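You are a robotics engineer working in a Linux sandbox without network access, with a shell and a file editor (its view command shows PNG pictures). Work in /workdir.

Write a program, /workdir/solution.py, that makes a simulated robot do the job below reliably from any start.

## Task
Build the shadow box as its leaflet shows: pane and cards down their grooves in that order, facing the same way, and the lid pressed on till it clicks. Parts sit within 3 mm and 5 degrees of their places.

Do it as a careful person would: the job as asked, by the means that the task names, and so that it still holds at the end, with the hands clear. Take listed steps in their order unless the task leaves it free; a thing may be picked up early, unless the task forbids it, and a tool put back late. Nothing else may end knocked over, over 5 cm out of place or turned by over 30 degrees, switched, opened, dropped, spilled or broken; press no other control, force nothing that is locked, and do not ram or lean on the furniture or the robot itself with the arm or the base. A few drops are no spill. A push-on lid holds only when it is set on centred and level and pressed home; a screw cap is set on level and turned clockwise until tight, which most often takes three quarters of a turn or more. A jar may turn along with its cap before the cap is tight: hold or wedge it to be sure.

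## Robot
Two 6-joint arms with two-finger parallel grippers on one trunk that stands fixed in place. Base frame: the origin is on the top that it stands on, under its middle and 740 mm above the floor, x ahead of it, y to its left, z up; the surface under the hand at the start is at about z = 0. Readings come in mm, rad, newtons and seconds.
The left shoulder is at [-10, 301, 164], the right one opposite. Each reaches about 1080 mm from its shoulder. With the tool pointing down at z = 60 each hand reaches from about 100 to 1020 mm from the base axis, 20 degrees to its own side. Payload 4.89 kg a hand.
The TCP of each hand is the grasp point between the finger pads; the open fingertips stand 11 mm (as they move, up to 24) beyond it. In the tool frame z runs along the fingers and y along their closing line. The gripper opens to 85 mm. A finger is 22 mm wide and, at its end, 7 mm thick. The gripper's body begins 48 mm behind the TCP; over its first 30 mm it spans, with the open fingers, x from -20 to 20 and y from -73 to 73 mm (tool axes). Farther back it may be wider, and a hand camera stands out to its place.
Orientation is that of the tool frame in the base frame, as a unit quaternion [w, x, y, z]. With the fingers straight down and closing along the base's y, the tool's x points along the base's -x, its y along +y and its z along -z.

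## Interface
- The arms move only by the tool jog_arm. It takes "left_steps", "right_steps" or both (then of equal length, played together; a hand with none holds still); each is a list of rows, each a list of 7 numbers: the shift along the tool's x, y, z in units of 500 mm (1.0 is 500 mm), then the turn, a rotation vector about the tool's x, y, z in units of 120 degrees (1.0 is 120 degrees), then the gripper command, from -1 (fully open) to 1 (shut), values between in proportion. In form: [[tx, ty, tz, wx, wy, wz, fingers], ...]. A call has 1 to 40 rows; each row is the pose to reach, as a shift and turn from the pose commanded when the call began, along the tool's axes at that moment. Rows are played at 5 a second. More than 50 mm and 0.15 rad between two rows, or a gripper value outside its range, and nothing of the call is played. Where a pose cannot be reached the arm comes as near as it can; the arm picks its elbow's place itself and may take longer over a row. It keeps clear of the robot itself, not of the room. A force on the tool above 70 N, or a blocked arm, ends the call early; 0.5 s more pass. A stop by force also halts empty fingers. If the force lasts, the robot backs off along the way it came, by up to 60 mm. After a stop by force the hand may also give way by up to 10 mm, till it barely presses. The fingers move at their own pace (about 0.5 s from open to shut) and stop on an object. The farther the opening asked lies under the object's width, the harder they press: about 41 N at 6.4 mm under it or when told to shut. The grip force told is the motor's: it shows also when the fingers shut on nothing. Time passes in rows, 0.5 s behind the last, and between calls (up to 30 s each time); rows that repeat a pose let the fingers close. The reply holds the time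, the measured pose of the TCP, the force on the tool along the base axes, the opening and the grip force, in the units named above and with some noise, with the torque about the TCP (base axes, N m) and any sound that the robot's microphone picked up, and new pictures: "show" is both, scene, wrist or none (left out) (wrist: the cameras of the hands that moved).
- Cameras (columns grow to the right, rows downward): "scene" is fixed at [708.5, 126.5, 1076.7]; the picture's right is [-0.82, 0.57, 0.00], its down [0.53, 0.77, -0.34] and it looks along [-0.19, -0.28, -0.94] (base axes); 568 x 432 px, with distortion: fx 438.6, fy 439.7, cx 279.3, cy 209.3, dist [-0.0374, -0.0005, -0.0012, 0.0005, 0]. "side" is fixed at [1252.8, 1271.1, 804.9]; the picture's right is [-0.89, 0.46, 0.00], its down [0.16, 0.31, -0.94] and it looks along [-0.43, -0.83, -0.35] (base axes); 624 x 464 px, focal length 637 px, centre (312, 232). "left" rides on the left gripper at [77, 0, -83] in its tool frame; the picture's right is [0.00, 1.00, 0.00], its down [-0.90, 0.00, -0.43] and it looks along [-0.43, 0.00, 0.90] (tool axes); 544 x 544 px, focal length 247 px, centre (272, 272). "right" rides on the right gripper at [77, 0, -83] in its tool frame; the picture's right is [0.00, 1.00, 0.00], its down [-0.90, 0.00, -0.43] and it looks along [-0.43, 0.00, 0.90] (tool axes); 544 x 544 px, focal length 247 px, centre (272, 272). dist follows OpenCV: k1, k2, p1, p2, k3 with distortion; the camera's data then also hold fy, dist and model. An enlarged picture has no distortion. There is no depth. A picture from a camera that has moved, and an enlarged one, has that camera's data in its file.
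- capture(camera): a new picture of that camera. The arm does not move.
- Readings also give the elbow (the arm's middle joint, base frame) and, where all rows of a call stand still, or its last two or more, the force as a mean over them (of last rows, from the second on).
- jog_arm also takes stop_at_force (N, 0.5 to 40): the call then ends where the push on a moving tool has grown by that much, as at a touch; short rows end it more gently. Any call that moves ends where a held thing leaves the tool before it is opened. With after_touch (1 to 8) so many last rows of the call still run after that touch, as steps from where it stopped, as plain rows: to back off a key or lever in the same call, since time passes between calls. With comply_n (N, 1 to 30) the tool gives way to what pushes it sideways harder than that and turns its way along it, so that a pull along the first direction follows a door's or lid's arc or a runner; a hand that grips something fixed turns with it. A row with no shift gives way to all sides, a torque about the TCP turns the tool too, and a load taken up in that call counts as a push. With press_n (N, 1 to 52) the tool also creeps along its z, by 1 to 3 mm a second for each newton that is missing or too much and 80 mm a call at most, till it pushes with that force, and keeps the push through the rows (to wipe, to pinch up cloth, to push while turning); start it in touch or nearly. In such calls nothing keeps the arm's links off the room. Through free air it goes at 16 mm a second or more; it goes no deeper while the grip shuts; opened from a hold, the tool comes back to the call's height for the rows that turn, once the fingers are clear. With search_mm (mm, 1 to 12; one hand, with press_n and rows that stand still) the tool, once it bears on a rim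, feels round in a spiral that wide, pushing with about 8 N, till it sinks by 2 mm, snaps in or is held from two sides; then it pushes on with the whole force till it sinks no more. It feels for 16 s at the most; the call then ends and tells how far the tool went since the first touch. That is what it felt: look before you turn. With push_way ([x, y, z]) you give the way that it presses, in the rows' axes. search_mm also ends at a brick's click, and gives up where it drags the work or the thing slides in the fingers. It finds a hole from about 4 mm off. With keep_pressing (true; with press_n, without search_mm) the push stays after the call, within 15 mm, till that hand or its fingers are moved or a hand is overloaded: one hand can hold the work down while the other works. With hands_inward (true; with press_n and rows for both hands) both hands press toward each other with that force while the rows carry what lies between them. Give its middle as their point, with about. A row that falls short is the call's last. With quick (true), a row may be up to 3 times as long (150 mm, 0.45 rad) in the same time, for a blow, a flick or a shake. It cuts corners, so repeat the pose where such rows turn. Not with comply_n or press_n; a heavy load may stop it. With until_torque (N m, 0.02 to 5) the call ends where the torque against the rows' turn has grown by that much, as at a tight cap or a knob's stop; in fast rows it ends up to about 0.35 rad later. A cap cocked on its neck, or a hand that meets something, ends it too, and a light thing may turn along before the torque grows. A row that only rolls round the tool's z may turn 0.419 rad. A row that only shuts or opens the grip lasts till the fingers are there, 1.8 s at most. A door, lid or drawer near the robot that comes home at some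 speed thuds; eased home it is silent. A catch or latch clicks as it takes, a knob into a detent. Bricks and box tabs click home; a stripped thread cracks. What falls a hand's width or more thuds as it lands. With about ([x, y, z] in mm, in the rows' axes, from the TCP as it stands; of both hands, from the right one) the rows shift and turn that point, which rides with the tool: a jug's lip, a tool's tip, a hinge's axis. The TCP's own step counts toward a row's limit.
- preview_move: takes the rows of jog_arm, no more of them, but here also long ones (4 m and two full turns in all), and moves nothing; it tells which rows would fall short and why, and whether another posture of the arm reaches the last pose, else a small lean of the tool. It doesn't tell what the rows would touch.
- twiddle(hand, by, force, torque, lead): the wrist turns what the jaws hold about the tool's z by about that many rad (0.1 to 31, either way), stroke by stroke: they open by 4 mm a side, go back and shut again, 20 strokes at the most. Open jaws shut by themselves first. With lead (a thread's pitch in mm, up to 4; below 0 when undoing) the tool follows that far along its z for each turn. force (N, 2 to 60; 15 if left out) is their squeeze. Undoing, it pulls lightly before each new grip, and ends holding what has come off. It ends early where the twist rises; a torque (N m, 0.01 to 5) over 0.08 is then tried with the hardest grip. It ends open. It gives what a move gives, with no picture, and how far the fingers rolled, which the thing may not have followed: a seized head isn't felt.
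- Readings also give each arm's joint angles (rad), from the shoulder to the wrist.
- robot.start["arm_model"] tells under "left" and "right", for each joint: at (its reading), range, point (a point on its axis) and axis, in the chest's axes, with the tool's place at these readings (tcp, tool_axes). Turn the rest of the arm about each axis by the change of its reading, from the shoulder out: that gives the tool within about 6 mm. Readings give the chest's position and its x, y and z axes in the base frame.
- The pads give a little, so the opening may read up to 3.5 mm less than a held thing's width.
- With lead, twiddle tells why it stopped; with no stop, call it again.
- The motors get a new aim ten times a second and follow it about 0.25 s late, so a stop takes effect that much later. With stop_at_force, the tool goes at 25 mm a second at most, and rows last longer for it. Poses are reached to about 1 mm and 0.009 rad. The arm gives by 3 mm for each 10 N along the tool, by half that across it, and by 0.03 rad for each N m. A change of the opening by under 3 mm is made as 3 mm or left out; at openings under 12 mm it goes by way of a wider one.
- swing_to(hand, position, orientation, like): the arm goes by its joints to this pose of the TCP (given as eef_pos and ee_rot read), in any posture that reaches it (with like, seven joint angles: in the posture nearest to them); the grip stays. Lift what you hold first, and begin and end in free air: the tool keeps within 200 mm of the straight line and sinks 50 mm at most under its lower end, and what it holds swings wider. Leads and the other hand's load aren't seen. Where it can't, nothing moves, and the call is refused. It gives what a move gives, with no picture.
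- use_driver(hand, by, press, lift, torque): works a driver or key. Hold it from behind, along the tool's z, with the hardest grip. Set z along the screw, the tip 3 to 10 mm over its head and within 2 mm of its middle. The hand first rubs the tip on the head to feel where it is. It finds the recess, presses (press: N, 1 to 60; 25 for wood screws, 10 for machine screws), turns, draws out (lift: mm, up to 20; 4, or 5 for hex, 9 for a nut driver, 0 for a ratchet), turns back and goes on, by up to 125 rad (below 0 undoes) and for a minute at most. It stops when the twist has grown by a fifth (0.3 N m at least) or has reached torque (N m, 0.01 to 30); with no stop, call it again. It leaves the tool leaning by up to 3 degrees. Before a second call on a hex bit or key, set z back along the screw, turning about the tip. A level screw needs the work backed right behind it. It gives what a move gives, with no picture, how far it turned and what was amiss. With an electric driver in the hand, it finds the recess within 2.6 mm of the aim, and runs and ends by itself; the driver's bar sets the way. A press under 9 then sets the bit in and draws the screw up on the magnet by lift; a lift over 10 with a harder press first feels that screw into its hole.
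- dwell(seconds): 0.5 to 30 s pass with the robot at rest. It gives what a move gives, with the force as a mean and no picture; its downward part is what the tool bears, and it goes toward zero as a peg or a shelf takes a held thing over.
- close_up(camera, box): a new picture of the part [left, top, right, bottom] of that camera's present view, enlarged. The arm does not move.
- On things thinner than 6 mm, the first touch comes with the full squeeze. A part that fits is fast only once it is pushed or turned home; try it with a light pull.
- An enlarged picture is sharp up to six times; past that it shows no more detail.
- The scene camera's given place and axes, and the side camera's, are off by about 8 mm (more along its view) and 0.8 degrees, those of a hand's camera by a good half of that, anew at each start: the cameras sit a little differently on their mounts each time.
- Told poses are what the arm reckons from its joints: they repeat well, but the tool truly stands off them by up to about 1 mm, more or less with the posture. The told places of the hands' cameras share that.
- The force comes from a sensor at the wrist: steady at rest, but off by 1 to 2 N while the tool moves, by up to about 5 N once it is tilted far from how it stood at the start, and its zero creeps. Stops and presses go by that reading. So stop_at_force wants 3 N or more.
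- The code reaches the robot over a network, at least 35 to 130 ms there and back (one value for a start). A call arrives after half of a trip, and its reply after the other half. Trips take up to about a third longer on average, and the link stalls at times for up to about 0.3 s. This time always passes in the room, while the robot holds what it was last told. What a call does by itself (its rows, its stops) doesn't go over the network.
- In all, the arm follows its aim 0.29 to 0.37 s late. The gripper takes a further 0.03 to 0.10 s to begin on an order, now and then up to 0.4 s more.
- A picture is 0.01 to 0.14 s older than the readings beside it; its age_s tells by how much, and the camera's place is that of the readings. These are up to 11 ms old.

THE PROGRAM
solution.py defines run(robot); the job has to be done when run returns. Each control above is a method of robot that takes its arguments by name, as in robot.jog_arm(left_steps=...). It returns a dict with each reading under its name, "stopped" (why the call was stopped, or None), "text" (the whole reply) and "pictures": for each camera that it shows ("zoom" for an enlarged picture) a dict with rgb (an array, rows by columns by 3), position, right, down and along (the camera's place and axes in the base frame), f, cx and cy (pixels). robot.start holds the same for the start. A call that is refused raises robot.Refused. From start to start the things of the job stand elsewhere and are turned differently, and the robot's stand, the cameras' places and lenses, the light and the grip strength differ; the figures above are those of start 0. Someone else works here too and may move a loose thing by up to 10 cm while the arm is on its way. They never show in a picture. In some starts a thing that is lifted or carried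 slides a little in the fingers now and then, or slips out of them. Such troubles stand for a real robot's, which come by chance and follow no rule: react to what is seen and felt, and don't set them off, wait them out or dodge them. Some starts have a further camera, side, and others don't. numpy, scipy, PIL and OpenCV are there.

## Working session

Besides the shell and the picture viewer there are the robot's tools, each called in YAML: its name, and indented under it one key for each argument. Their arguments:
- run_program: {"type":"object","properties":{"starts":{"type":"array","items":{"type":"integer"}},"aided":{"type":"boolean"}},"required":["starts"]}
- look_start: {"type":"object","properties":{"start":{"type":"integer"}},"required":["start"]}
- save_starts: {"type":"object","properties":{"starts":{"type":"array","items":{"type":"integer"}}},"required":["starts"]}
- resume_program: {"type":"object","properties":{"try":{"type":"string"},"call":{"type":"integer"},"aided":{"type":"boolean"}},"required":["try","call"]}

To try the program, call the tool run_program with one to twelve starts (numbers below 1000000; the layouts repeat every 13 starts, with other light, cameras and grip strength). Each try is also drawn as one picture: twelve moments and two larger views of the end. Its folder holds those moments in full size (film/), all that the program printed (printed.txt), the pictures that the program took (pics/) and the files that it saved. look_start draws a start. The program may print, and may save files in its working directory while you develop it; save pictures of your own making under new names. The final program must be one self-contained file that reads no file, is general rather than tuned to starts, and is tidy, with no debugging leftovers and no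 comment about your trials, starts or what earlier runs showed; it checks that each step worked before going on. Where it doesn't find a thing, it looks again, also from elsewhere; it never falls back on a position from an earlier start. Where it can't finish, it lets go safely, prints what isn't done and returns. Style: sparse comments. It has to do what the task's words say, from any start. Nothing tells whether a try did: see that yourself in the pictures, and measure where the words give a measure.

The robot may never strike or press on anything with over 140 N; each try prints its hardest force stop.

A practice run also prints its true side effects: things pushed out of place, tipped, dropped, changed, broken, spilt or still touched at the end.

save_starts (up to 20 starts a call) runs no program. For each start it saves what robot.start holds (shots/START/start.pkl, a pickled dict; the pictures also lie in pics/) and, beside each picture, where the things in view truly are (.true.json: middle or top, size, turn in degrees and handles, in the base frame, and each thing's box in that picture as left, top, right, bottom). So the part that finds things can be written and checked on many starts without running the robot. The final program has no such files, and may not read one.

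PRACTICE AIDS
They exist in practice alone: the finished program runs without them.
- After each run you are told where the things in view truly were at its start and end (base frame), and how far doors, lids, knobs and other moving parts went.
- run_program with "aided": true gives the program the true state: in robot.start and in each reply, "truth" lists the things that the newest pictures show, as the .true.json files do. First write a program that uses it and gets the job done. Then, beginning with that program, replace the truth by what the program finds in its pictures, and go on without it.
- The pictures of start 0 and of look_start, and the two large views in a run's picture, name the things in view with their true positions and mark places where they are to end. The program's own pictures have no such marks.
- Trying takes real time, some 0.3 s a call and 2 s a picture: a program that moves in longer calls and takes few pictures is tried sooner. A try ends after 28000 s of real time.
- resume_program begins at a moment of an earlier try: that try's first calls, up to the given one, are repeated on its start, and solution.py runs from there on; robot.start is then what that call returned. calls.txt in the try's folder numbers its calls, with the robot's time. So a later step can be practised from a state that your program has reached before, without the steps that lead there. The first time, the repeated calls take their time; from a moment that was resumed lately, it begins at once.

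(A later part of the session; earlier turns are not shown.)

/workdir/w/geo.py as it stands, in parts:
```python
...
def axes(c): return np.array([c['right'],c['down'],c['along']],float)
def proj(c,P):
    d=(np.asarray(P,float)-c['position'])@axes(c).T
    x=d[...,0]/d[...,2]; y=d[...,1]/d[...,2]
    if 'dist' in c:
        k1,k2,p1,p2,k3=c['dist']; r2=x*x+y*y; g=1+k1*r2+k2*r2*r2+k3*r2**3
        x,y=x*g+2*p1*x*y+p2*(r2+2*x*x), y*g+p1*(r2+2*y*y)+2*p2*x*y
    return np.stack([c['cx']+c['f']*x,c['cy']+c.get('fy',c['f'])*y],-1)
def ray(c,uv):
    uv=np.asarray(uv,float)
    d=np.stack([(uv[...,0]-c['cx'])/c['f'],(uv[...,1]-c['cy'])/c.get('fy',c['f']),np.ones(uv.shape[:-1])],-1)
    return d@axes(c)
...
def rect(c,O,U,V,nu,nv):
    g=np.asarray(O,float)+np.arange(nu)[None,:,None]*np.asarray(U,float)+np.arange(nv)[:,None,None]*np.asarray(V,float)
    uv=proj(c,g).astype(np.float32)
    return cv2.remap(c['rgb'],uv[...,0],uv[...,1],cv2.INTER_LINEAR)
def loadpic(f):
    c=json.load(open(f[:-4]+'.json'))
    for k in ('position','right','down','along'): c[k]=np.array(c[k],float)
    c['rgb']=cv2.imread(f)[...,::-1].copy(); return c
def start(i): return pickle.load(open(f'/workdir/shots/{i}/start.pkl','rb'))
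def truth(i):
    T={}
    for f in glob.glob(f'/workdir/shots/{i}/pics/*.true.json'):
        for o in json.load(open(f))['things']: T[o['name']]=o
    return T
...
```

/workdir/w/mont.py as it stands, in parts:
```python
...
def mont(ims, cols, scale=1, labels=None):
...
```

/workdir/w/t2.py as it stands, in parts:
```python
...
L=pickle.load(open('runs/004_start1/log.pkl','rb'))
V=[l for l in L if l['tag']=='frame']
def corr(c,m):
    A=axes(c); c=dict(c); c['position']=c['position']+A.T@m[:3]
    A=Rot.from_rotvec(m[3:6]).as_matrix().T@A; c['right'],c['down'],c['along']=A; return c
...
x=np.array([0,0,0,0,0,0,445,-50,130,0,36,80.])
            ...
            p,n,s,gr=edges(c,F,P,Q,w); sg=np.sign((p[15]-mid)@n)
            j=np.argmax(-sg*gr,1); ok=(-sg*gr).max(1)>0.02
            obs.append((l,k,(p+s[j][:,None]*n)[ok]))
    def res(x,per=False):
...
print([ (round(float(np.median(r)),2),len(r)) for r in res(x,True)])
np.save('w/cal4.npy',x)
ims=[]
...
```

View /workdir/w/m.png

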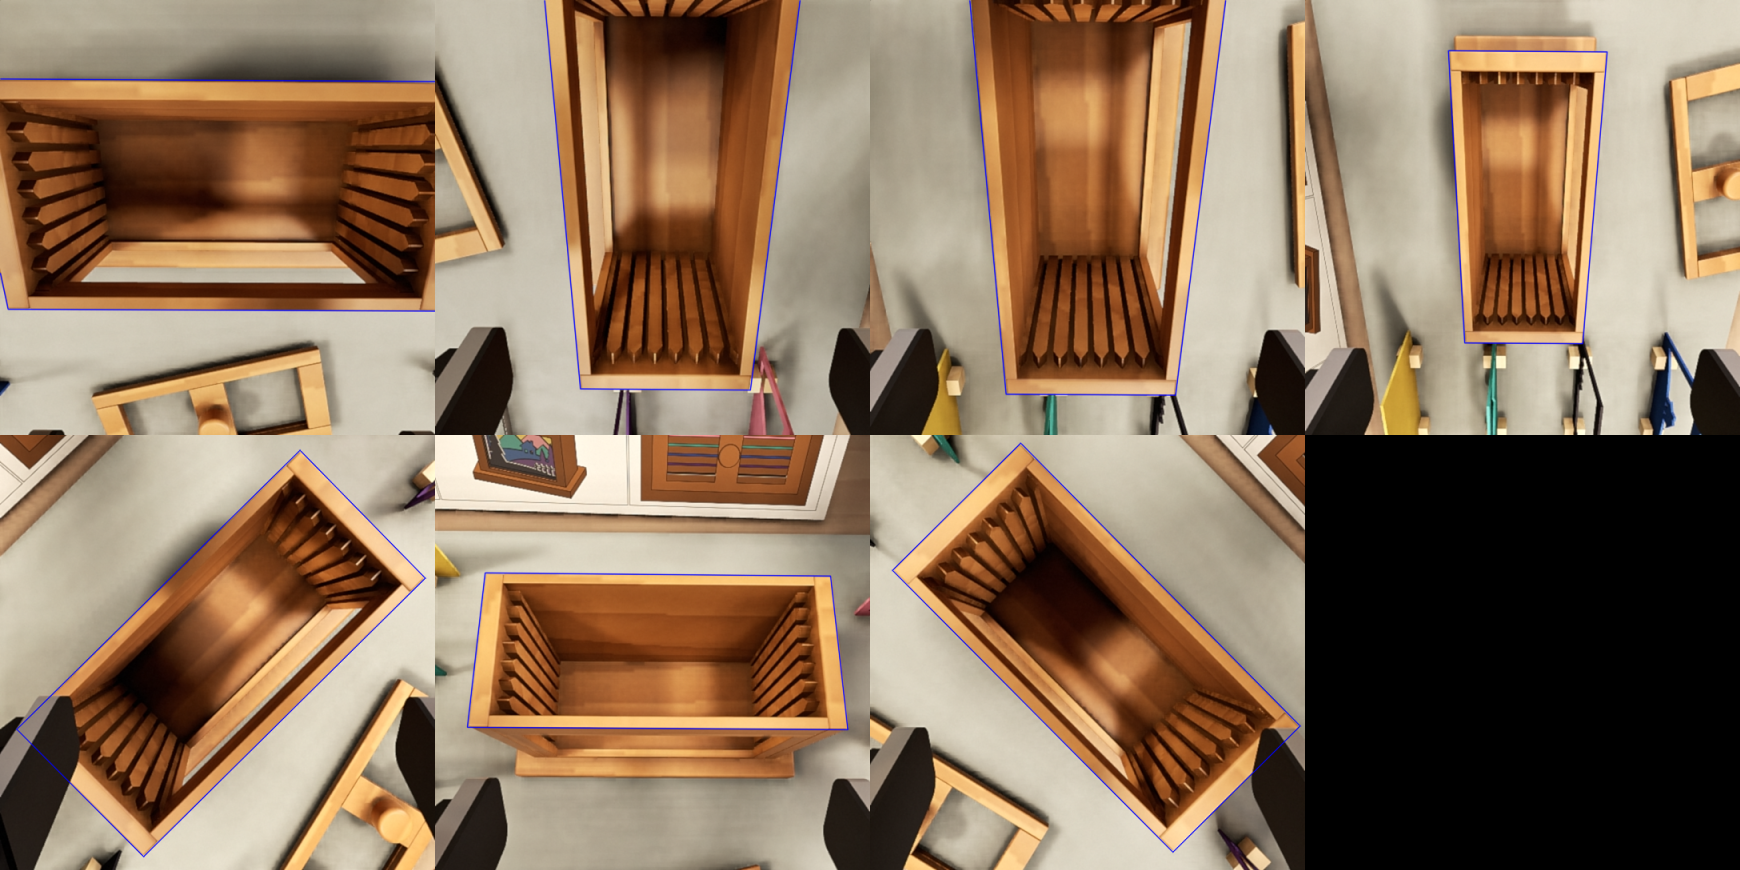

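```bash
cd /workdir; python3 - <<'E'
s=open('w/t2.py').read()
s=s.replace("V=[l for l","""RM=np.array([[0,1,0],[-.9025,0,-.4307],[-.4307,0,.9025]])
for l in L:
    c=l['pic']; Rt=axes(c).T@RM; l['off']=c['position']-(np.array(l['p'])+Rt@[77,0,-83]); c['position']=np.array(l['p'])+Rt@[77,0,-83]
print([l['off'].round(1) for l in L[::2]])
V=[l for l""")
s=s.replace("j=np.argmax(-sg*gr,1); ok=(-sg*gr).max(1)>0.02","""G=-sg*gr; j=np.clip(np.argmax(G,1),1,len(s)-2); ok=G.max(1)>0.02; i=np.arange(len(j))
            sub=np.clip(.5*(G[i,j-1]-G[i,j+1])/(G[i,j-1]-2*G[i,j]+G[i,j+1]-1e-9),-1,1)*.5""").replace("p+s[j][:,None]*n","p+(s[j]+sub)[:,None]*n")
s+="""
pickle.dump([corr(l['pic'],x[:6]) for l in L],open('w/cal4.pkl','wb'))
"""
open('w/t3.py','w').write(s)
E
python3 w/t3.py 2>/dev/null
cat > w/t4.py <<'E'
import sys; sys.path.insert(0,'w')
from geo import *; from mont import mont
C=pickle.load(open('w/cal4.pkl','rb')); x=np.load('w/cal4.npy')
R=Rot.from_euler('z',x[9]).as_matrix(); F=x[6:9]
def grid(im,nu,nv,u0,v0,k,step=5):
    im=np.ascontiguousarray(im[...,::-1]); im=cv2.convertScaleAbs(255*(im/255.)**.6)
    for a in range(int(np.ceil(u0/step))*step,int(u0+nu/k),step):
        cv2.line(im,(int((a-u0)*k),0),(int((a-u0)*k),8),(255,0,0),1); 
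        if a%10==0: cv2.putText(im,str(a),(int((a-u0)*k)-8,20),0,.4,(255,0,0),1)
    for a in range(int(np.ceil(v0/step))*step,int(v0+nv/k),step):
        cv2.line(im,(0,int((a-v0)*k)),(8,int((a-v0)*k)),(255,0,0),1); cv2.putText(im,str(a),(10,int((a-v0)*k)+4),0,.4,(255,0,0),1)
    return im
k=8; ims=[]
for i,Y in ((3,67),(5,-67),(3,66),(5,-66)):
    ims.append(grid(rect(C[i],F+R@[-40,Y,5],R@[1/k,0,0],[0,0,-1/k],80*k,45*k),80*k,45*k,-40,-5,k))
ims[2]=grid(rect(C[7],F+R@[-40,-85,0],R@[1/k,0,0],R@[0,1/k,0],80*k,45*k),80*k,45*k,-40,-85,k)
ims[3]=grid(rect(C[7],F+R@[-40,45,0],R@[1/k,0,0],R@[0,1/k,0],80*k,45*k),80*k,45*k,-40,45,k)
cv2.imwrite('w/m.png',mont(ims,2))
# rib tips by triangulation
E
python3 w/t4.py
```

```text
[array([-1.4, -0.5,  0.5]), array([-1.3, -0.6,  0.3]), array([-1.4, -0.7,  0.3]), array([-1.3, -1.1,  0.2]), array([-1.2, -1.1,  0.4]), array([-1.3, -0.4,  0.3]), array([-1. , -0.9,  0.1]), array([-1.2, -0.6,  0.3]), array([-1.2, -0.5,  0.5]), array([-1.2, -1. ,  0.3])]
[-4.41  1.46  3.93] [ 0.31  0.33 -0.31] [444.58 -50.49 129.26] 0.06 [36.42 80.54]
[-4.51  1.54  3.94] [ 0.33  0.36 -0.34] [444.6  -50.47 129.35] 0.09 [36.4  80.49]
[-4.52  1.54  3.93] [ 0.33  0.36 -0.35] [444.6  -50.46 129.33] 0.1 [36.41 80.5 ]
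[-4.52  1.51  3.94] [ 0.32  0.36 -0.35] [444.6  -50.46 129.33] 0.1 [36.41 80.5 ]
[(-0.02, 30), (nan, 0), (0.01, 30), (-0.48, 4), (-0.21, 29), (0.03, 30), (0.35, 28), (nan, 0), (-0.3, 29), (nan, 0), (0.19, 29), (-0.4, 28), (-0.15, 30), (-0.87, 1), (-0.32, 30), (0.46, 24), (0.36, 30), (0.6, 30), (-0.38, 27), (0.31, 18), (-0.48, 30), (0.15, 30), (-0.46, 30), (0.27, 30), (-1.36, 19), (-0.36, 30), (0.55, 30)]
```

View /workdir/w/m.png

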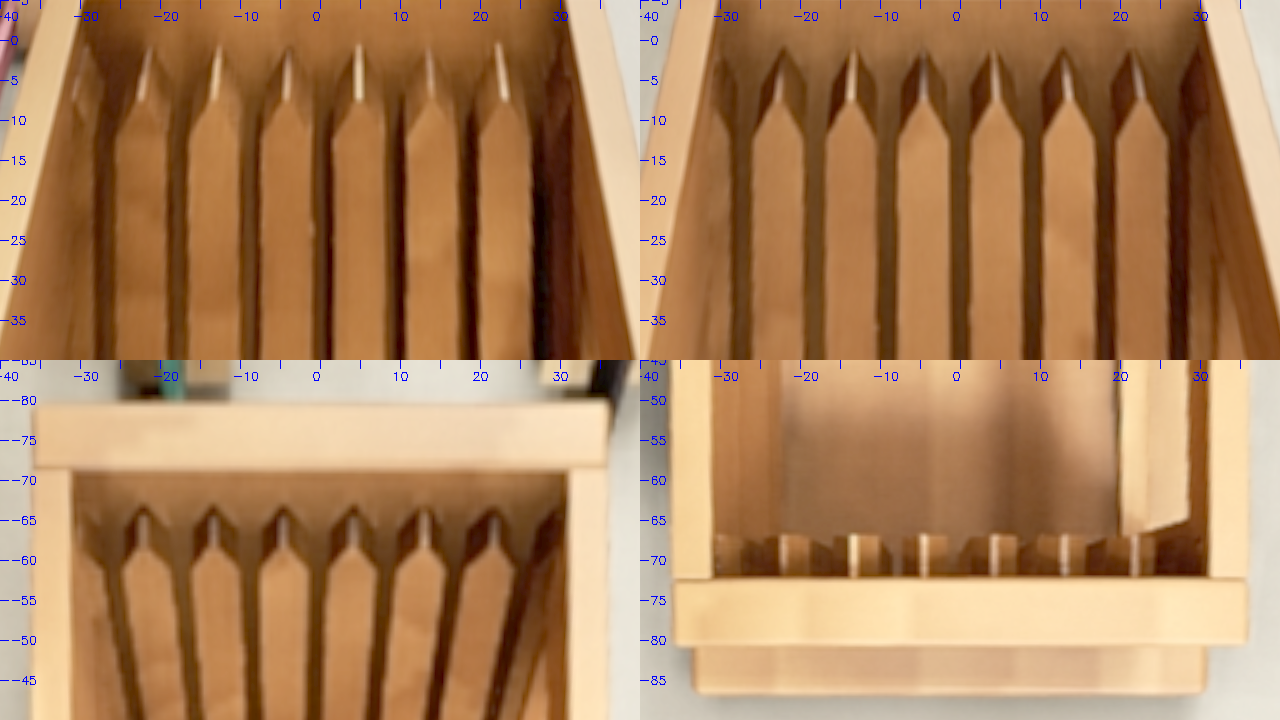

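```bash
cd /workdir; cat > w/t5.py <<'E'
import sys; sys.path.insert(0,'w')
from geo import *; from mont import mont
C=pickle.load(open('w/cal4.pkl','rb'))
a,b=C[15],C[17]
def tri(u1,u2):
    d1,d2=ray(a,u1),ray(b,u2); t=np.linalg.lstsq(np.c_[d1,-d2],b['position']-a['position'],rcond=None)[0]
    p,q=a['position']+t[0]*d1,b['position']+t[1]*d2; return (p+q)/2,np.linalg.norm(p-q)
for u1,u2 in [((26,216),(35,226)),((508,96),(472,128)),((519,312),(534,319)),((98,400),(66,431)),((280,279),(280,257)),((84,235),(87,242)),((460,143),(434,164))]:
    p,e=tri(u1,u2); print(p.round(1),round(e,2))
print(a['position'],b['position'])
k=6; R=Rot.from_euler('z',14,degrees=True).as_matrix()
ims=[rect(c,np.array([600.6,-54.5,z])+R@[-45,-90,0],R@[0,1/k,0],R@[1/k,0,0],180*k,90*k)[...,::-1].copy() for c,z in((a,22),(b,22))]
cv2.imwrite('w/m.png',mont(ims,1))
E
python3 w/t5.py
```

```text
[ 585.3 -140.9   20.2] 0.14
[546.5  14.9  21.1] 0.2
[616.6  31.1  21.9] 0.14
[ 654.8 -124.1   20.4] 0.06
[600.5 -55.1  39.7] 0.03
[ 591.2 -121.8   21.3] 0.04
[560.4   1.3  20.6] 1.73
[545.86263009 -58.55777168 230.48860463] [647.81903009 -57.93049876 226.49399124]
```

View /workdir/w/m.png

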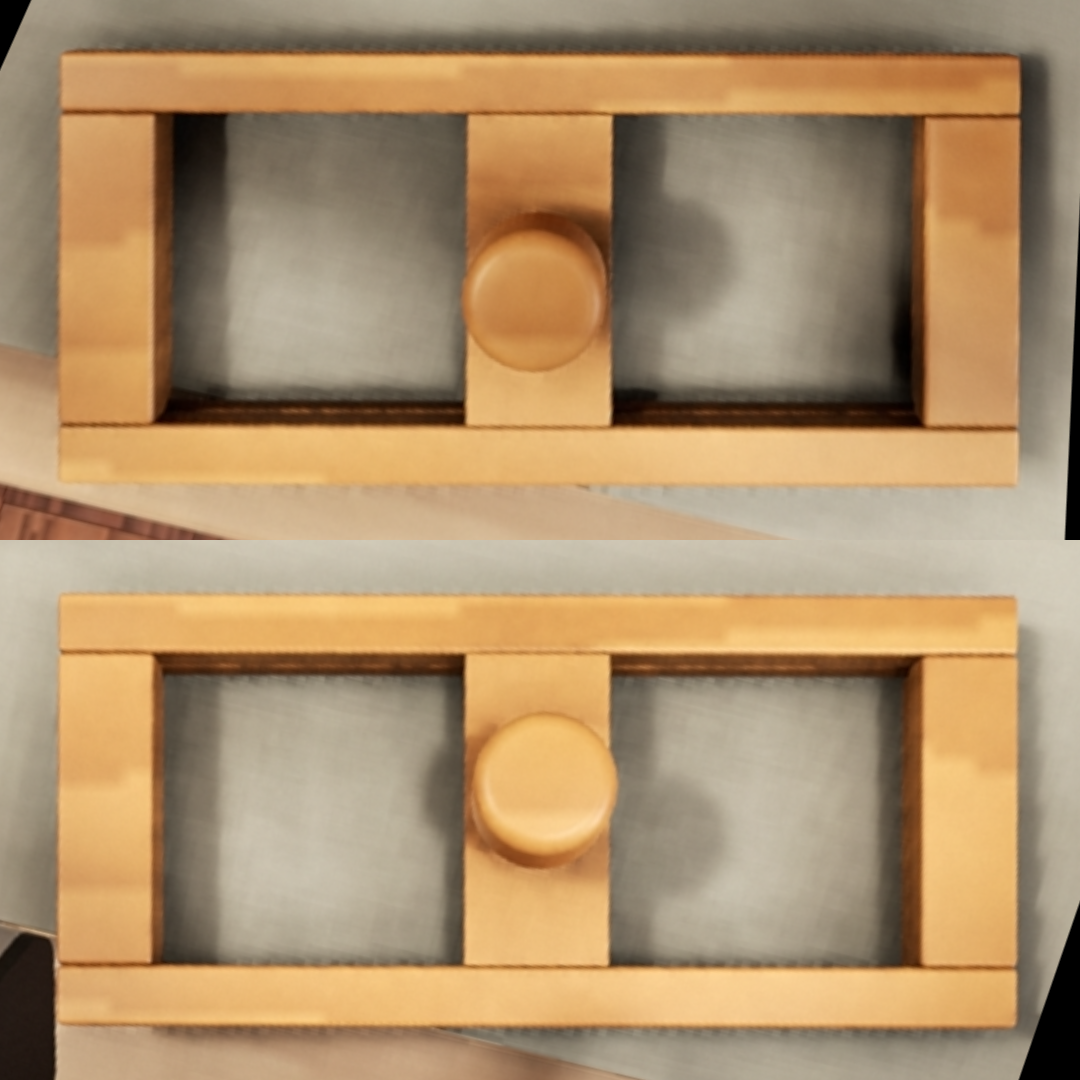

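```bash
cd /workdir; cat > w/t6.py <<'E'
import sys; sys.path.insert(0,'w')
from geo import *; from mont import mont
from scipy.optimize import minimize
def sheet(c,x,y,yaw,k=4,m=0):
    R=Rot.from_euler('z',yaw-90,degrees=True).as_matrix()
    V=R@[.5,0,-.866]; U=R@[0,1,0]; O=np.array([x,y,0])+R@[96.5,-210,3]-297*V
    return rect(c,O-m*U-m*V,U*k,V*k,int((420+2*m)/k),int((297+2*m)/k))
c=loadpic('runs/002_start0/pics/006_left.png')
def g(im): 
    x=cv2.GaussianBlur(im[...,2].astype(np.float32),(0,0),1); return x
T=g(sheet(c,182,-22,91))
out=[];res={}
for i in range(13):
    s=start(i); c=s['pictures']['scene']
    def cost(p):
        a=g(sheet(c,*p)); return -np.corrcoef(a.ravel(),T.ravel())[0,1]
    best=min(([x,y,90] for x in range(140,230,10) for y in range(-200,200,8)),key=cost)
    r=minimize(cost,best,method='Nelder-Mead',options=dict(initial_simplex=np.array(best)+np.r_[[[0,0,0]],np.diag([5,5,2])]))
    t=truth(i); lf=t.get('shadow box leaflet'); 
    print(i,r.x.round(0),round(r.fun,2),lf and lf['centre'],lf and lf['yaw'],'frame',t['shadow box frame']['centre'][1])
    res[i]=lf and (*lf['centre'][:2],lf['yaw']) or tuple(r.x)
    out.append(sheet(c,*r.x,k=1,m=10)[...,::-1].copy())
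pickle.dump(res,open('w/leaf.pkl','wb'))
cv2.imwrite('w/m.png',mont(out,4,1,list(range(13))))
E
python3 w/t6.py
```

```text
0 [138. -24.  88.] -0.55 [174.0, -22.0, 133.0] 88.0 frame -50.0
1 [ 178. -104.   88.] -0.96 [183.0, -120.0, 133.0] 89.0 frame -50.0
2 [ 154. -102.   88.] -0.92 None None frame -100.0
3 [165. -17.  94.] -0.65 [178.0, -7.0, 133.0] 93.0 frame 100.0
4 [200.  59.  91.] -0.82 None None frame 50.0
5 [174.   7.  93.] -0.63 None None frame 100.0
6 [186.  -9.  86.] -0.91 None None frame 0.0
7 [175.   2.  90.] -0.73 None None frame -50.0
8 [196.  94.  92.] -0.5 None None frame 50.0
9 [160. -52.  88.] -0.94 None None frame 0.0
10 [191.   4.  88.] -0.9 None None frame 100.0
11 [194. -51.  91.] -0.51 [189.0, -56.0, 133.0] 90.0 frame 50.0
12 [139. -63.  90.] -0.8 [175.0, -77.0, 133.0] 90.0 frame -100.0
```

View /workdir/w/m.png

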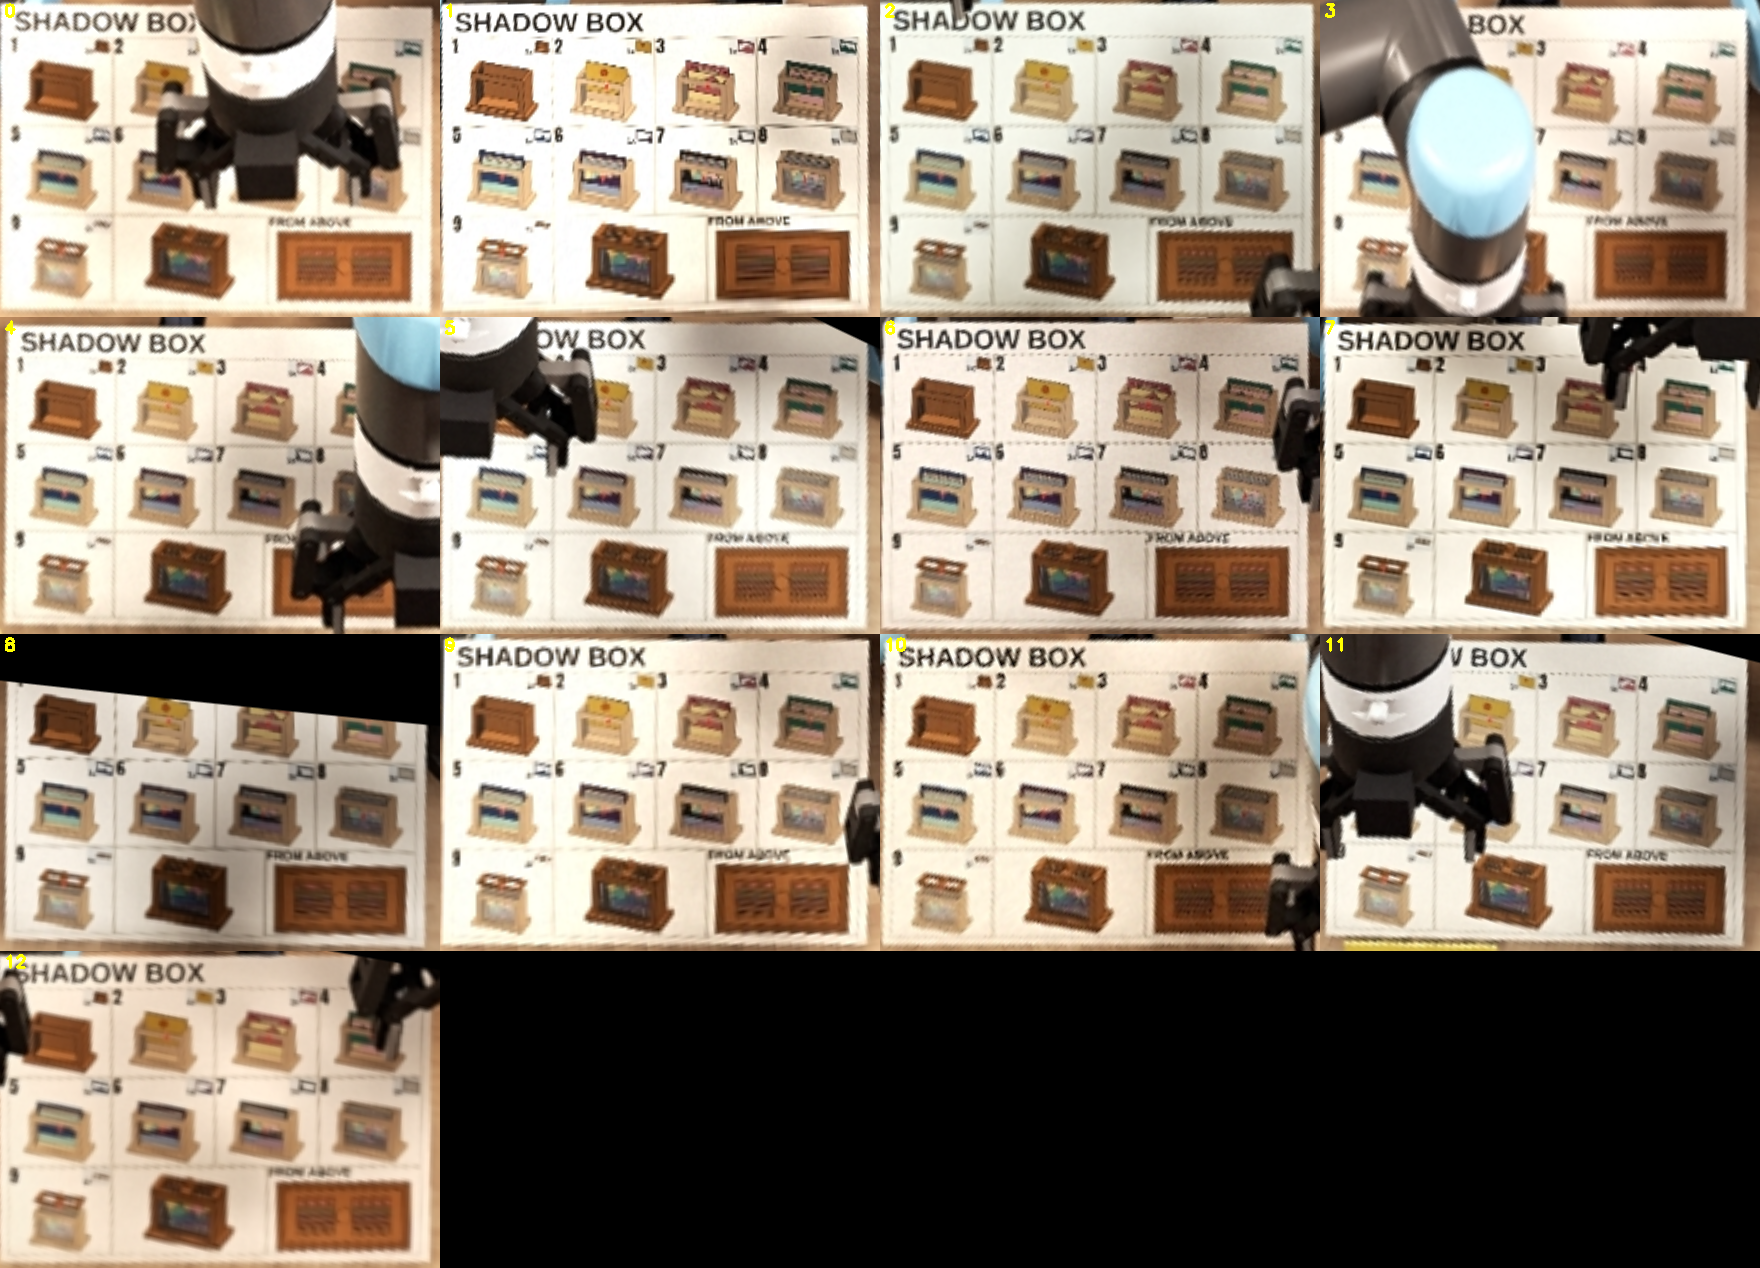

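```bash
cd /workdir; cat > w/t7.py <<'E'
import sys; sys.path.insert(0,'w')
from geo import *; from mont import mont
from scipy.optimize import minimize
def pts(x,y,yaw,k=4):
    R=Rot.from_euler('z',yaw-90,degrees=True).as_matrix()
    V=R@[.5,0,-.866]; U=R@[0,1,0]; O=np.array([x,y,0])+R@[96.5,-210,3]-297*V
    return O+np.arange(0,420,k)[None,:,None]*U+np.arange(0,297,k)[:,None,None]*V
def samp(c,P):
    uv=proj(c,P).astype(np.float32); ok=(uv.min(-1)>1)&(uv.max(-1)<542)
    return cv2.remap(c['b'],uv[...,0],uv[...,1],cv2.INTER_LINEAR),ok
def prep(c): c['b']=cv2.GaussianBlur(c['rgb'][...,2].astype(np.float32),(0,0),1.5); return c
c=prep(loadpic('runs/002_start0/pics/006_left.png'))
T,_=samp(c,pts(182,-22,91))
res={}
for i in range(13):
    s=start(i); o=[]
    for cam in('left','right'):
        c=prep(s['pictures'][cam])
        def cost(p):
            a,ok=samp(c,pts(*p)); return -np.corrcoef(a[ok],T[ok])[0,1] if ok.mean()>.15 else 0
        best=min(([x,y,90] for x in range(150,220,8) for y in range(-160,160,8)),key=cost)
        r=minimize(cost,best,method='Nelder-Mead',options=dict(initial_simplex=np.array(best)+np.r_[[[0,0,0]],np.diag([5,5,2])]))
        o.append((r.x,r.fun))
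    t=truth(i); lf=t.get('shadow box leaflet'); 
    print(i,[(a.round(0).tolist(),round(float(b),2)) for a,b in o],lf and lf['centre'],lf and lf['yaw'],'frame',t['shadow box frame']['centre'][1])
    res[i]=lf and (*lf['centre'][:2],lf['yaw']) or tuple(np.mean([a for a,b in o],0))
pickle.dump(res,open('w/leaf.pkl','wb'))
E
python3 w/t7.py
```

```text
0 [([174.0, -20.0, 88.0], -0.94), ([177.0, -21.0, 88.0], -0.95)] [174.0, -22.0, 133.0] 88.0 frame -50.0
1 [([176.0, -115.0, 88.0], -0.98), ([189.0, -116.0, 88.0], -0.98)] [183.0, -120.0, 133.0] 89.0 frame -50.0
2 [([172.0, -118.0, 89.0], -0.95), ([185.0, -113.0, 89.0], -0.93)] None None frame -100.0
3 [([171.0, -10.0, 93.0], -0.97), ([173.0, 1.0, 92.0], -0.98)] [178.0, -7.0, 133.0] 93.0 frame 100.0
4 [([192.0, 72.0, 90.0], -0.97), ([189.0, 78.0, 90.0], -0.93)] None None frame 50.0
5 [([167.0, 3.0, 94.0], -0.94), ([160.0, 14.0, 94.0], -0.93)] None None frame 100.0
6 [([182.0, -20.0, 87.0], -0.96), ([179.0, -7.0, 87.0], -0.96)] None None frame 0.0
7 [([160.0, -2.0, 90.0], -0.9), ([159.0, -2.0, 91.0], -0.94)] None None frame -50.0
8 [([184.0, 104.0, 91.0], -0.94), ([217.0, -33.0, 90.0], -0.47)] None None frame 50.0
9 [([162.0, -44.0, 88.0], -0.95), ([172.0, -37.0, 88.0], -0.97)] None None frame 0.0
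10 [([171.0, 23.0, 88.0], -0.97), ([173.0, 29.0, 88.0], -0.97)] None None frame 100.0
11 [([185.0, -50.0, 90.0], -0.99), ([182.0, -58.0, 90.0], -0.99)] [189.0, -56.0, 133.0] 90.0 frame 50.0
12 [([172.0, -78.0, 90.0], -0.94), ([174.0, -71.0, 90.0], -0.96)] [175.0, -77.0, 133.0] 90.0 frame -100.0
```

```bash
cd /workdir; cat > w/kin.py <<'E'
import sys; sys.path.insert(0,'w')
from geo import *
DOWN=np.diag([-1.0,1.0,-1.0])
def tool(yaw,lean=0):
    # lean>0: wrist towards +y
    return Rot.from_euler('x',-lean,degrees=True).as_matrix()@Rot.from_euler('z',yaw,degrees=True).as_matrix()@DOWN
def links(side,p,z):
    m=np.array([1,-1,1]) if side=='left' else np.ones(3)
    p=np.array(p)*m; z=np.array(z)*m; B=np.array([60,-420,164.]); W=p-242*z
    d=(W-B)[:2]; r=np.hypot(*d); j1=np.arctan2(d[1],d[0])-np.arcsin(134/r)
    f=np.array([np.cos(j1),np.sin(j1),0]); l=np.array([-f[1],f[0],0]); up=np.array([0,0,1.])
    k=np.cross(z,l); k/=np.linalg.norm(k)
    W4=W-100*k; a,h=(W4-B)@f,(W4-B)[2]; D=np.hypot(a,h)
    if D>812: return None
    el=np.arctan2(h,a)+np.arccos((425**2+D*D-392**2)/(2*425*D)); u=f*np.cos(el)+up*np.sin(el)
    E=B+425*u; Q=B+a*f+h*up
    caps=[(B+38*l,B+158*l,60),(B+138*l,B+138*l+400*u,50),(E+27*l,E+147*l,55),(E+7*l,Q+7*l,38),(Q-13*l,Q+127*l,40),(W4,W,42),(W,p-60*z,45)]
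    return [(a*m,b*m,r) for a,b,r in caps],D,j1
def clear(caps,lf):
    R=Rot.from_euler('z',lf[2]-90,degrees=True).as_matrix(); V=R@[-.5,0,.866]; U=R@[0,1,0]; N=np.cross(U,V)
    O=np.array([lf[0],lf[1],0])+R@[96.5,0,3]; out=[]
    for a,b,r in caps:
        q=(a+np.linspace(0,1,25)[:,None]*(b-a)-O)@np.array([U,V,N]).T
        d=np.linalg.norm(q-np.clip(q,[-210,0,-4],[210,300,0]),axis=1); out.append(d.min()-r)
    return min(out)
if __name__=='__main__':
    LF=pickle.load(open('w/leaf.pkl','rb')); LF[8]=(184,104,91)
    print(links('right',[381,-283,479.3],[0,0,-1])[0][2:4], links('left',[381.4,73.5,444],[0,0,-1])[0][2:4])
    print('check', [clear(links('right',p,[0,0,-1])[0],LF[0]) for p in ([420,-400,450],[550,-400,450])])
    for i in range(13):
        T=truth(i); s=start(i); fy=T['shadow box frame']['centre'][1]
        print('--',i,np.round(LF[i]),fy,'start',[round(clear(links(sd,s[sd+'_eef_pos'],[0,0,-1])[0],LF[i])) for sd in('left','right')])
        for side in('left','right'):
            row=''
            for n in ('yellow','teal','black','blue','pink','purple','white','shadow box lid'):
                o=[v for k,v in T.items() if k.startswith(n)][0]; r=[]
                for lean in (0,):
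                  pass
                def cl(lean):
                    z=tool(90,lean)[:,2]; cs=[]
                    P=[[*o['centre'][:2],123 if 'lid' not in n else 45],[*o['centre'][:2],270],[445,fy,270],[445,fy,150]]
                    for p in P:
                        k=links(side,np.array(p,float)+[0,0,-24]-24*z,z); cs.append(-999 if k is None else clear(k[0],LF[i]))
                    return min(cs)
                c={l:cl(l) for l in (-30,-20,-10,0,10,20,30)}; b=max(c,key=c.get)
                row+=f'{n[-5:]}:{c[0]:4.0f}/{c[b]:3.0f}@{b:<3} '
            print(side[0],row)
E
python3 w/kin.py
```

```text
[(array([ -77.93977451, -394.28547732,  566.07633844]), array([ -79.05904201, -274.29069726,  566.07633844]), 55), (array([ -77.75322993, -414.28460733,  566.07633844]), array([ 282.18890806, -410.92719847,  721.3       ]), 38)] [(array([ 23.53268474, 410.24183292, 588.18028372]), array([-37.69838612, 307.03933314, 588.18028372]), 55), (array([ 33.73786322, 427.44224955, 588.18028372]), array([360.20080018, 233.74853799, 686.        ]), 38)]
check [np.float64(1.5876807214686153), np.float64(8.812598872850039)]
-- 0 [174. -22.  88.] -50.0 start [131, 38]
l ellow:  82/ 96@20  teal:  52/ 68@20  black:  14/ 40@30  blue:-999/ 11@30  pink:  99/ 99@0   urple:  81/ 86@-20 white:  58/ 59@-10 x lid:  20/ 27@20  
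r ellow:  42/ 68@20  teal:  34/ 57@30  black:  19/ 34@30  blue:   9/ 14@30  pink:  68/ 68@10  urple:  40/ 43@-10 white:   2/  9@-20 x lid:   4/  4@0   
-- 1 [ 183. -120.   89.] -50.0 start [181, 49]
l ellow: 101/101@0   teal: 106/137@30  black:  69/111@30  blue:-999/ 87@30  pink: 139/149@20  urple: 166/168@-10 white: 149/149@0   x lid: 107/121@30  
r ellow:  47/ 65@30  teal:  32/ 57@30  black:  13/ 33@30  blue:  -5/ 11@30  pink:  64/ 67@10  urple:  50/ 51@-10 white:  15/ 19@-10 x lid:   1/  3@10  
-- 2 [ 179. -116.   89.] -100.0 start [179, 48]
l ellow:  91/106@10  teal:  31/105@30  black:-999/ 77@30  blue:-999/ 50@30  pink: 126/127@30  urple: 161/161@10  white: 142/142@10  x lid:  75/ 99@30  
r ellow:  11/ 56@30  teal:   4/ 37@30  black: -12/ 16@30  blue: -27/ -5@30  pink:  55/ 61@20  urple:  49/ 49@0   white:  17/ 17@-10 x lid: -10/ -3@20  
-- 3 [178.  -7.  93.] 100.0 start [42, 96]
l ellow:  83/ 86@-10 teal:  79/ 79@0   black:  51/ 54@20  blue:  22/ 30@20  pink:  38/ 82@-30 urple:  41/ 59@-30 white:  37/ 39@-30 x lid:  31/ 31@0   
r ellow:  85/ 87@-10 teal:  85/ 85@0   black:  65/ 69@20  blue:  42/ 44@10  pink:  65/ 78@-20 urple:-999/ 42@-20 white:-999/  5@-30 x lid:  13/ 15@-10 
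-- 4 [191.  75.  90.] 50.0 start [41, 154]
l ellow:  74/ 77@-10 teal:  73/ 73@0   black:  46/ 48@10  blue:  15/ 21@20  pink:  54/ 75@-20 urple:  29/ 50@-30 white:   6/ 21@-30 x lid:  16/ 18@-10 
r ellow: 102/110@-20 teal: 140/140@0   black: 122/126@20  blue: 108/108@10  pink: 105/121@-20 urple:  61/ 90@-30 white:-999/ 57@-30 x lid:  77/ 84@-20 
-- 5 [163.   9.  94.] 100.0 start [53, 113]
l ellow:  60/ 63@-10 teal:  53/ 54@10  black:  25/ 30@20  blue:  -2/  7@20  pink:  23/ 60@-30 urple:  24/ 38@-30 white:  19/ 19@-20 x lid:  10/ 12@30  
r ellow:  83/ 85@-10 teal:  83/ 83@0   black:  62/ 65@20  blue:  42/ 43@10  pink:  60/ 73@-20 urple:  12/ 38@-30 white:-999/  0@-30 x lid:  15/ 19@-10 
-- 6 [180. -14.  87.] 0.0 start [100, 57]
l ellow: 105/105@0   teal:  78/ 87@20  black:  45/ 58@20  blue:   7/ 28@30  pink:  95/103@-10 urple:  75/ 87@-30 white:  54/ 59@-20 x lid:  39/ 39@10  
r ellow:  71/ 75@10  teal:  56/ 70@20  black:  38/ 49@30  blue:  23/ 27@20  pink:  71/ 73@-10 urple:  36/ 44@-20 white:  -4/  8@-30 x lid:  13/ 13@0   
-- 7 [160.  -2.  90.] -50.0 start [99, 39]
l ellow:  57/ 69@20  teal:  29/ 44@20  black: -16/ 16@30  blue:-999/-11@30  pink:  72/ 72@0   urple:  56/ 61@-20 white:  33/ 34@-10 x lid:   8/ 11@20  
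r ellow:  36/ 72@20  teal:  36/ 62@30  black:  29/ 41@30  blue:  23/ 25@30  pink:  73/ 74@10  urple:  46/ 49@-10 white:   9/ 18@-20 x lid:  14/ 14@-10 
-- 8 [184 104  91] 50.0 start [28, 146]
l ellow:  65/ 68@-10 teal:  64/ 64@0   black:  38/ 39@10  blue:   9/ 13@10  pink:  36/ 65@-30 urple:  13/ 36@-30 white:  -9/  8@-30 x lid:   6/  8@-10 
r ellow: 114/126@-30 teal: 162/162@0   black: 145/146@10  blue: 131/131@0   pink: 103/131@-30 urple:  54/ 99@-30 white:-999/ 66@-30 x lid: 103/112@-30 
-- 9 [167. -40.  88.] 0.0 start [105, 34]
l ellow:  97/106@10  teal:  68/ 83@20  black:  35/ 56@30  blue: -16/ 31@30  pink: 102/108@-10 urple:  86/ 94@-20 white:  69/ 70@-10 x lid:  47/ 51@20  
r ellow:  47/ 53@10  teal:  27/ 45@30  black:   8/ 21@30  blue:  -7/ -1@30  pink:  53/ 53@0   urple:  25/ 27@-20 white: -11/ -5@-20 x lid:  -9/ -9@0   
-- 10 [172.  26.  88.] 100.0 start [34, 96]
l ellow:  71/ 75@-20 teal:  70/ 70@0   black:  43/ 44@10  blue:  14/ 17@10  pink:  27/ 69@-30 urple:  18/ 41@-30 white:   6/ 15@-30 x lid:   9/ 10@-10 
r ellow:  87/ 90@-10 teal:  87/ 87@-10 black:  73/ 74@10  blue:  55/ 55@0   pink:  44/ 67@-30 urple:-999/ 32@-30 white:-999/ -5@-30 x lid:  18/ 28@-20 
-- 11 [189. -56.  90.] 50.0 start [98, 74]
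l ellow:  97/ 97@0   teal: 110/118@20  black:  79/ 91@20  blue:  47/ 67@30  pink:  97/128@-20 urple:  96/111@-30 white:  88/ 90@-20 x lid:  77/ 78@10  
r ellow:  77/ 77@0   teal:  66/ 73@10  black:  42/ 51@30  blue:  20/ 26@20  pink:  73/ 75@-10 urple:  35/ 47@-20 white:-999/ 10@-30 x lid:  11/ 11@0   
-- 12 [175. -77.  90.] -100.0 start [165, 28]
l ellow:  89/107@20  teal:  55/ 89@30  black:-999/ 62@30  blue:-999/ 36@30  pink: 127/132@10  urple: 124/124@0   white: 104/104@0   x lid:  69/ 81@30  
r ellow:  29/ 60@30  teal:  15/ 44@30  black:  -3/ 21@30  blue: -20/ -1@30  pink:  56/ 61@20  urple:  45/ 45@0   white:  11/ 13@-10 x lid:  -7/ -5@10  
```

```bash
cd /workdir; df -h . | tail -1; mkdir -p src; cat > src/a_base.py <<'E'
"""Builds the shadow box: six cards and the pane down their grooves, then the lid.

Lengths are in mm in the base frame. A thing's own axes are x through its face
(towards the viewer), y along it and z up.
"""
import cv2
import numpy as np
from scipy.ndimage import gaussian_filter1d, map_coordinates
from scipy.optimize import least_squares, minimize
from scipy.spatial.transform import Rotation

# The leaflet's steps, from the back wall to the window.
ORDER = ("yellow", "pink", "teal", "blue", "purple", "black", "pane")
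GROOVE_PITCH = 9.0
RIM = (36.0, 80.0)
RIM_Z = 130.0
BOARD_Z = 9.0
SEAT_DEPTH = 109.0
CARD_W, CARD_H, CARD_T = 140.0, 100.0, 2.0
LID_TOP, KNOB_H, KNOB_D, PLUG_H = 13.0, 20.0, 22.0, 7.0

TIP = 24.0
UP = np.array([0.0, 0.0, 1.0])
POINTING_DOWN = np.diag([-1.0, 1.0, -1.0])


class Trouble(Exception):
    pass


def turn(axis, degrees):
    return Rotation.from_euler(axis, degrees, degrees=True).as_matrix()


def wrap(degrees, period=360.0):
    return (degrees + period / 2) % period - period / 2


def attitude(yaw, lean=0.0):
    """Tool pointing down; at yaw 0 the camera is on the -x side, and lean raises that side."""
    return turn("z", yaw) @ POINTING_DOWN @ turn("y", lean)


class Pose:
    def __init__(self, p, R):
        self.p, self.R = np.array(p, float), R

    @classmethod
    def flat(cls, x, y, z, yaw):
        return cls([x, y, z], turn("z", yaw))

    @property
    def yaw(self):
        return np.degrees(np.arctan2(self.R[1, 0], self.R[0, 0]))

    def __call__(self, points):
        return np.asarray(points, float) @ self.R.T + self.p

    def __matmul__(self, other):
        return Pose(self(other.p), self.R @ other.R)

    def inverse(self):
        return Pose(-self.R.T @ self.p, self.R.T)

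    def shifted(self, shift):
        return Pose(self.p + shift, self.R)

    def raised(self, height):
        return self.shifted(height * UP)

    def gap(self, other):
        """Shift and rotation vector that lead to other, in this pose's axes."""
        return self.R.T @ (other.p - self.p), Rotation.from_matrix(self.R.T @ other.R).as_rotvec()

    def toward(self, other, share):
        shift, spin = self.gap(other)
        return self @ Pose(share * shift, Rotation.from_rotvec(share * spin).as_matrix())


# ---------------------------------------------------------------- pictures

class View:
    """A picture from a hand's camera, placed by the TCP reading and the camera's mount."""

    def __init__(self, picture, tcp, mount):
        self.rgb = np.asarray(picture["rgb"]).astype(np.float32)
        self.told = np.array([picture[k] for k in ("right", "down", "along")], float)
        self.f, self.centre = picture["f"], np.array([picture["cx"], picture["cy"]], float)
        self.tcp = np.array(tcp, float)
        self.place(mount)

    def place(self, mount):
        self.eye = self.tcp + self.told.T @ mount[:3]
        self.axes = Rotation.from_rotvec(mount[3:]).as_matrix().T @ self.told
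        return self

    def project(self, points):
        d = (np.asarray(points, float) - self.eye) @ self.axes.T
        return self.centre + self.f * d[..., :2] / np.maximum(d[..., 2:], 1.0)

    def inside(self, uv, margin=2):
        size = np.array(self.rgb.shape[1::-1])
        return ((uv > margin) & (uv < size - margin)).all(-1)

    def scale(self, point):
        """Pixels per mm at a point."""
        return self.f / ((np.asarray(point) - self.eye) @ self.axes[2])


def sample(image, uv):
    at = [uv[..., 1] - 0.5, uv[..., 0] - 0.5]
    if image.ndim == 2:
        return map_coordinates(image, at, order=1, mode="nearest")
    return np.stack([sample(image[..., k], uv) for k in range(image.shape[2])], -1)
E
cat > src/c_hand.py <<'E'


# ---------------------------------------------------------------- arms

class Hand:
    def __init__(self, robot, side):
        self.robot, self.side = robot, side
        self.reply = robot.start
        self.aperture = float(np.clip(self.read("opening"), 0, 85))
        model = robot.start["arm_model"][side]
        self.shoulder = np.add(model["point"][0], robot.start["chest position"])
        self.mirror = np.array([1.0, -1.0 if side == "left" else 1.0, 1.0])
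        picture = robot.start["pictures"][side]
        told = np.array([picture[k] for k in ("right", "down", "along")], float)
        self.told_mount = np.r_[told @ (picture["position"] - self.pose.p), 0, 0, 0]
        self.mount = self.told_mount.copy()
        self.told_in_tool = told @ self.pose.R
        self.frame = None

    def read(self, name):
        return np.array(self.reply[f"{self.side}_{name}"], float)

    @property
    def pose(self):
        w, x, y, z = self.read("ee_rot")
        return Pose(self.read("eef_pos"), Rotation.from_quat([x, y, z, w]).as_matrix())

    def eye_at(self, eye, R):
        """The tool pose that puts the camera at eye."""
        return Pose(eye - R @ self.told_in_tool.T @ self.mount[:3], R)

    def play(self, poses, **options):
        start, fingers = self.pose, 1 - 2 * self.aperture / 85
        rows = []
        for pose in poses:
            shift, spin = start.gap(pose)
            rows.append([float(v) for v in (*shift / 500, *spin / np.radians(120), fingers)])
        self.reply = self.robot.jog_arm(**{self.side + "_steps": rows}, show="none", **options)
        return self.reply["stopped"]

    def move(self, goal, step=30.0, **options):
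        """A straight move that eases in and out. Returns why it stopped, if it did."""
        start = self.pose
        shift, spin = start.gap(goal)
        rows = 1.6 * max(np.linalg.norm(shift) / step, np.linalg.norm(spin) / 0.14)
        if rows > 37:
            return self.move(start.toward(goal, 0.5), step, **options) or self.move(goal, step, **options)
        shares = (1 - np.cos(np.linspace(0, np.pi, int(rows) + 2)[1:])) / 2
        return self.play([start.toward(goal, s) for s in shares] + [goal], **options)

    def go(self, *goals, step=30.0):
        for goal in goals:
            stopped = self.move(goal, step)
            if stopped or np.linalg.norm(self.pose.p - goal.p) > 8:
                raise Trouble(f"the {self.side} arm did not get through ({stopped})")

    def settle(self, goal, within=0.25):
        self.go(goal)
        for _ in range(4):
            shift, spin = self.pose.gap(goal)
            if np.linalg.norm(shift) < within and np.linalg.norm(spin) < within / 80:
                break
            self.play([goal, goal])

    def fingers(self, aperture, rows=4):
        self.aperture = aperture
        self.play([self.pose] * rows)

    def look(self, points=None, margin=12):
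        """A picture, enlarged round the points if there are any."""
        if points is None:
            picture = self.robot.capture(camera=self.side)["pictures"][self.side]
            return View(picture, self.pose.p, self.mount)
        whole = self.robot.start["pictures"][self.side]
        axes = self.told_in_tool @ self.pose.R.T
        guess = View({**whole, **dict(zip(("right", "down", "along"), axes))}, self.pose.p, self.mount)
        uv = guess.project(points).reshape(-1, 2)
        size = np.array(guess.rgb.shape[1::-1])
        side = int(np.clip(np.ptp(uv, axis=0).max() + 2 * margin, size.min() / 6, size.min()))
        corner = np.clip((uv.min(0) + uv.max(0) - side) / 2, 0, size - side).astype(int)
        box = [int(v) for v in (*corner, *(corner + side))]
        picture = self.robot.close_up(camera=self.side, box=box)["pictures"]["zoom"]
        return View(picture, self.pose.p, self.mount)

    def links(self, pose):
        """The arm at a tool pose as capsules (end, end, radius), or None out of reach."""
        base, z = self.shoulder * self.mirror, pose.R[:, 2] * self.mirror
        wrist = pose.p * self.mirror - 242 * z
        d = wrist - base
        radius = np.hypot(d[0], d[1])
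        if radius < 170:
            return None
        pan = np.arctan2(d[1], d[0]) - np.arcsin(134 / radius)
        ahead, inward = turn("z", np.degrees(pan)).T[:2]
        link = np.cross(z, inward)
        knuckle = wrist - 100 * link / np.linalg.norm(link)
        out, up = (knuckle - base) @ ahead, knuckle[2] - base[2]
        span = np.hypot(out, up)
        if span > 795:
            return None
        rise = np.arctan2(up, out) + np.arccos((425 ** 2 + span ** 2 - 392 ** 2) / (2 * 425 * span))
        elbow = base + 425 * (np.cos(rise) * ahead + np.sin(rise) * UP)
        capsules = [(base + 38 * inward, base + 178 * inward, 62),
                    (base + 138 * inward, elbow + 138 * inward, 50),
                    (elbow + 20 * inward, elbow + 150 * inward, 60),
                    (elbow, knuckle - 127 * inward, 42),
                    (wrist, wrist + 180 * z, 50)]
        return [(a * self.mirror, b * self.mirror, r) for a, b, r in capsules]

    def clearance(self, path, sheet):
        """The least gap between the arm and the leaflet along a path of tool poses."""
        poses = [path[0]] + [a.toward(b, s) for a, b in zip(path, path[1:]) for s in (0.25, 0.5, 0.75, 1)]
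        along, into_sheet, least = np.linspace(0, 1, 24)[:, None], sheet.inverse(), np.inf
        for pose in poses:
            capsules = self.links(pose)
            if capsules is None:
                return -np.inf
            for a, b, radius in capsules:
                q = into_sheet(a + along * (b - a))
                nearest = np.clip(q, [-4, -SHEET_W / 2, 0], [0, SHEET_W / 2, SHEET_H + 3])
                least = min(least, np.linalg.norm(q - nearest, axis=1).min() - radius)
        return least
E
cat > w/t8.py <<'E'
import sys; sys.path.insert(0,'w')
from geo import *; from mont import mont
exec(open('src/a_base.py').read()); exec(open('src/c_hand.py').read()); SHEET_W,SHEET_H=420,297
class R: start=start(0)
def sheet(x,y,yaw): return Pose.flat(x,y,0,yaw-90)@Pose([96.5,0,3],turn('y',-30))
L,Rr=Hand(R,'left'),Hand(R,'right')
print(attitude(90,20)[:,2], attitude(90,20)[:,0], attitude(0,50)[:,2])
for lf in [(174,-22,88),(184,-24,91),(188,-31,92)]:
    s=sheet(*lf)
    print(lf,[round(Rr.clearance([Pose(p,attitude(0))],s)) for p in([420,-400,450],[550,-400,450])],[round(L.clearance([Pose(p,attitude(0,l))],s)) for p,l in(([430,-22,330],50),([560,-50,230],0),([560,-50,200],30),([640,-50,170],60)) if L.links(Pose(p,attitude(0,l)))])
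E
python3 w/t8.py
```

```text
/dev/vda        252G  1.5G   80G   2% /
[-7.59437276e-17 -3.42020143e-01 -9.39692621e-01] [-2.08653677e-16 -9.39692621e-01  3.42020143e-01] [-0.76604444  0.         -0.64278761]
(174, -22, 88) [-15, -4] [39, 68, 16]
(184, -24, 91) [1, 13] [42, 70, 19]
(188, -31, 92) [6, 14] [49, 76, 26]
```

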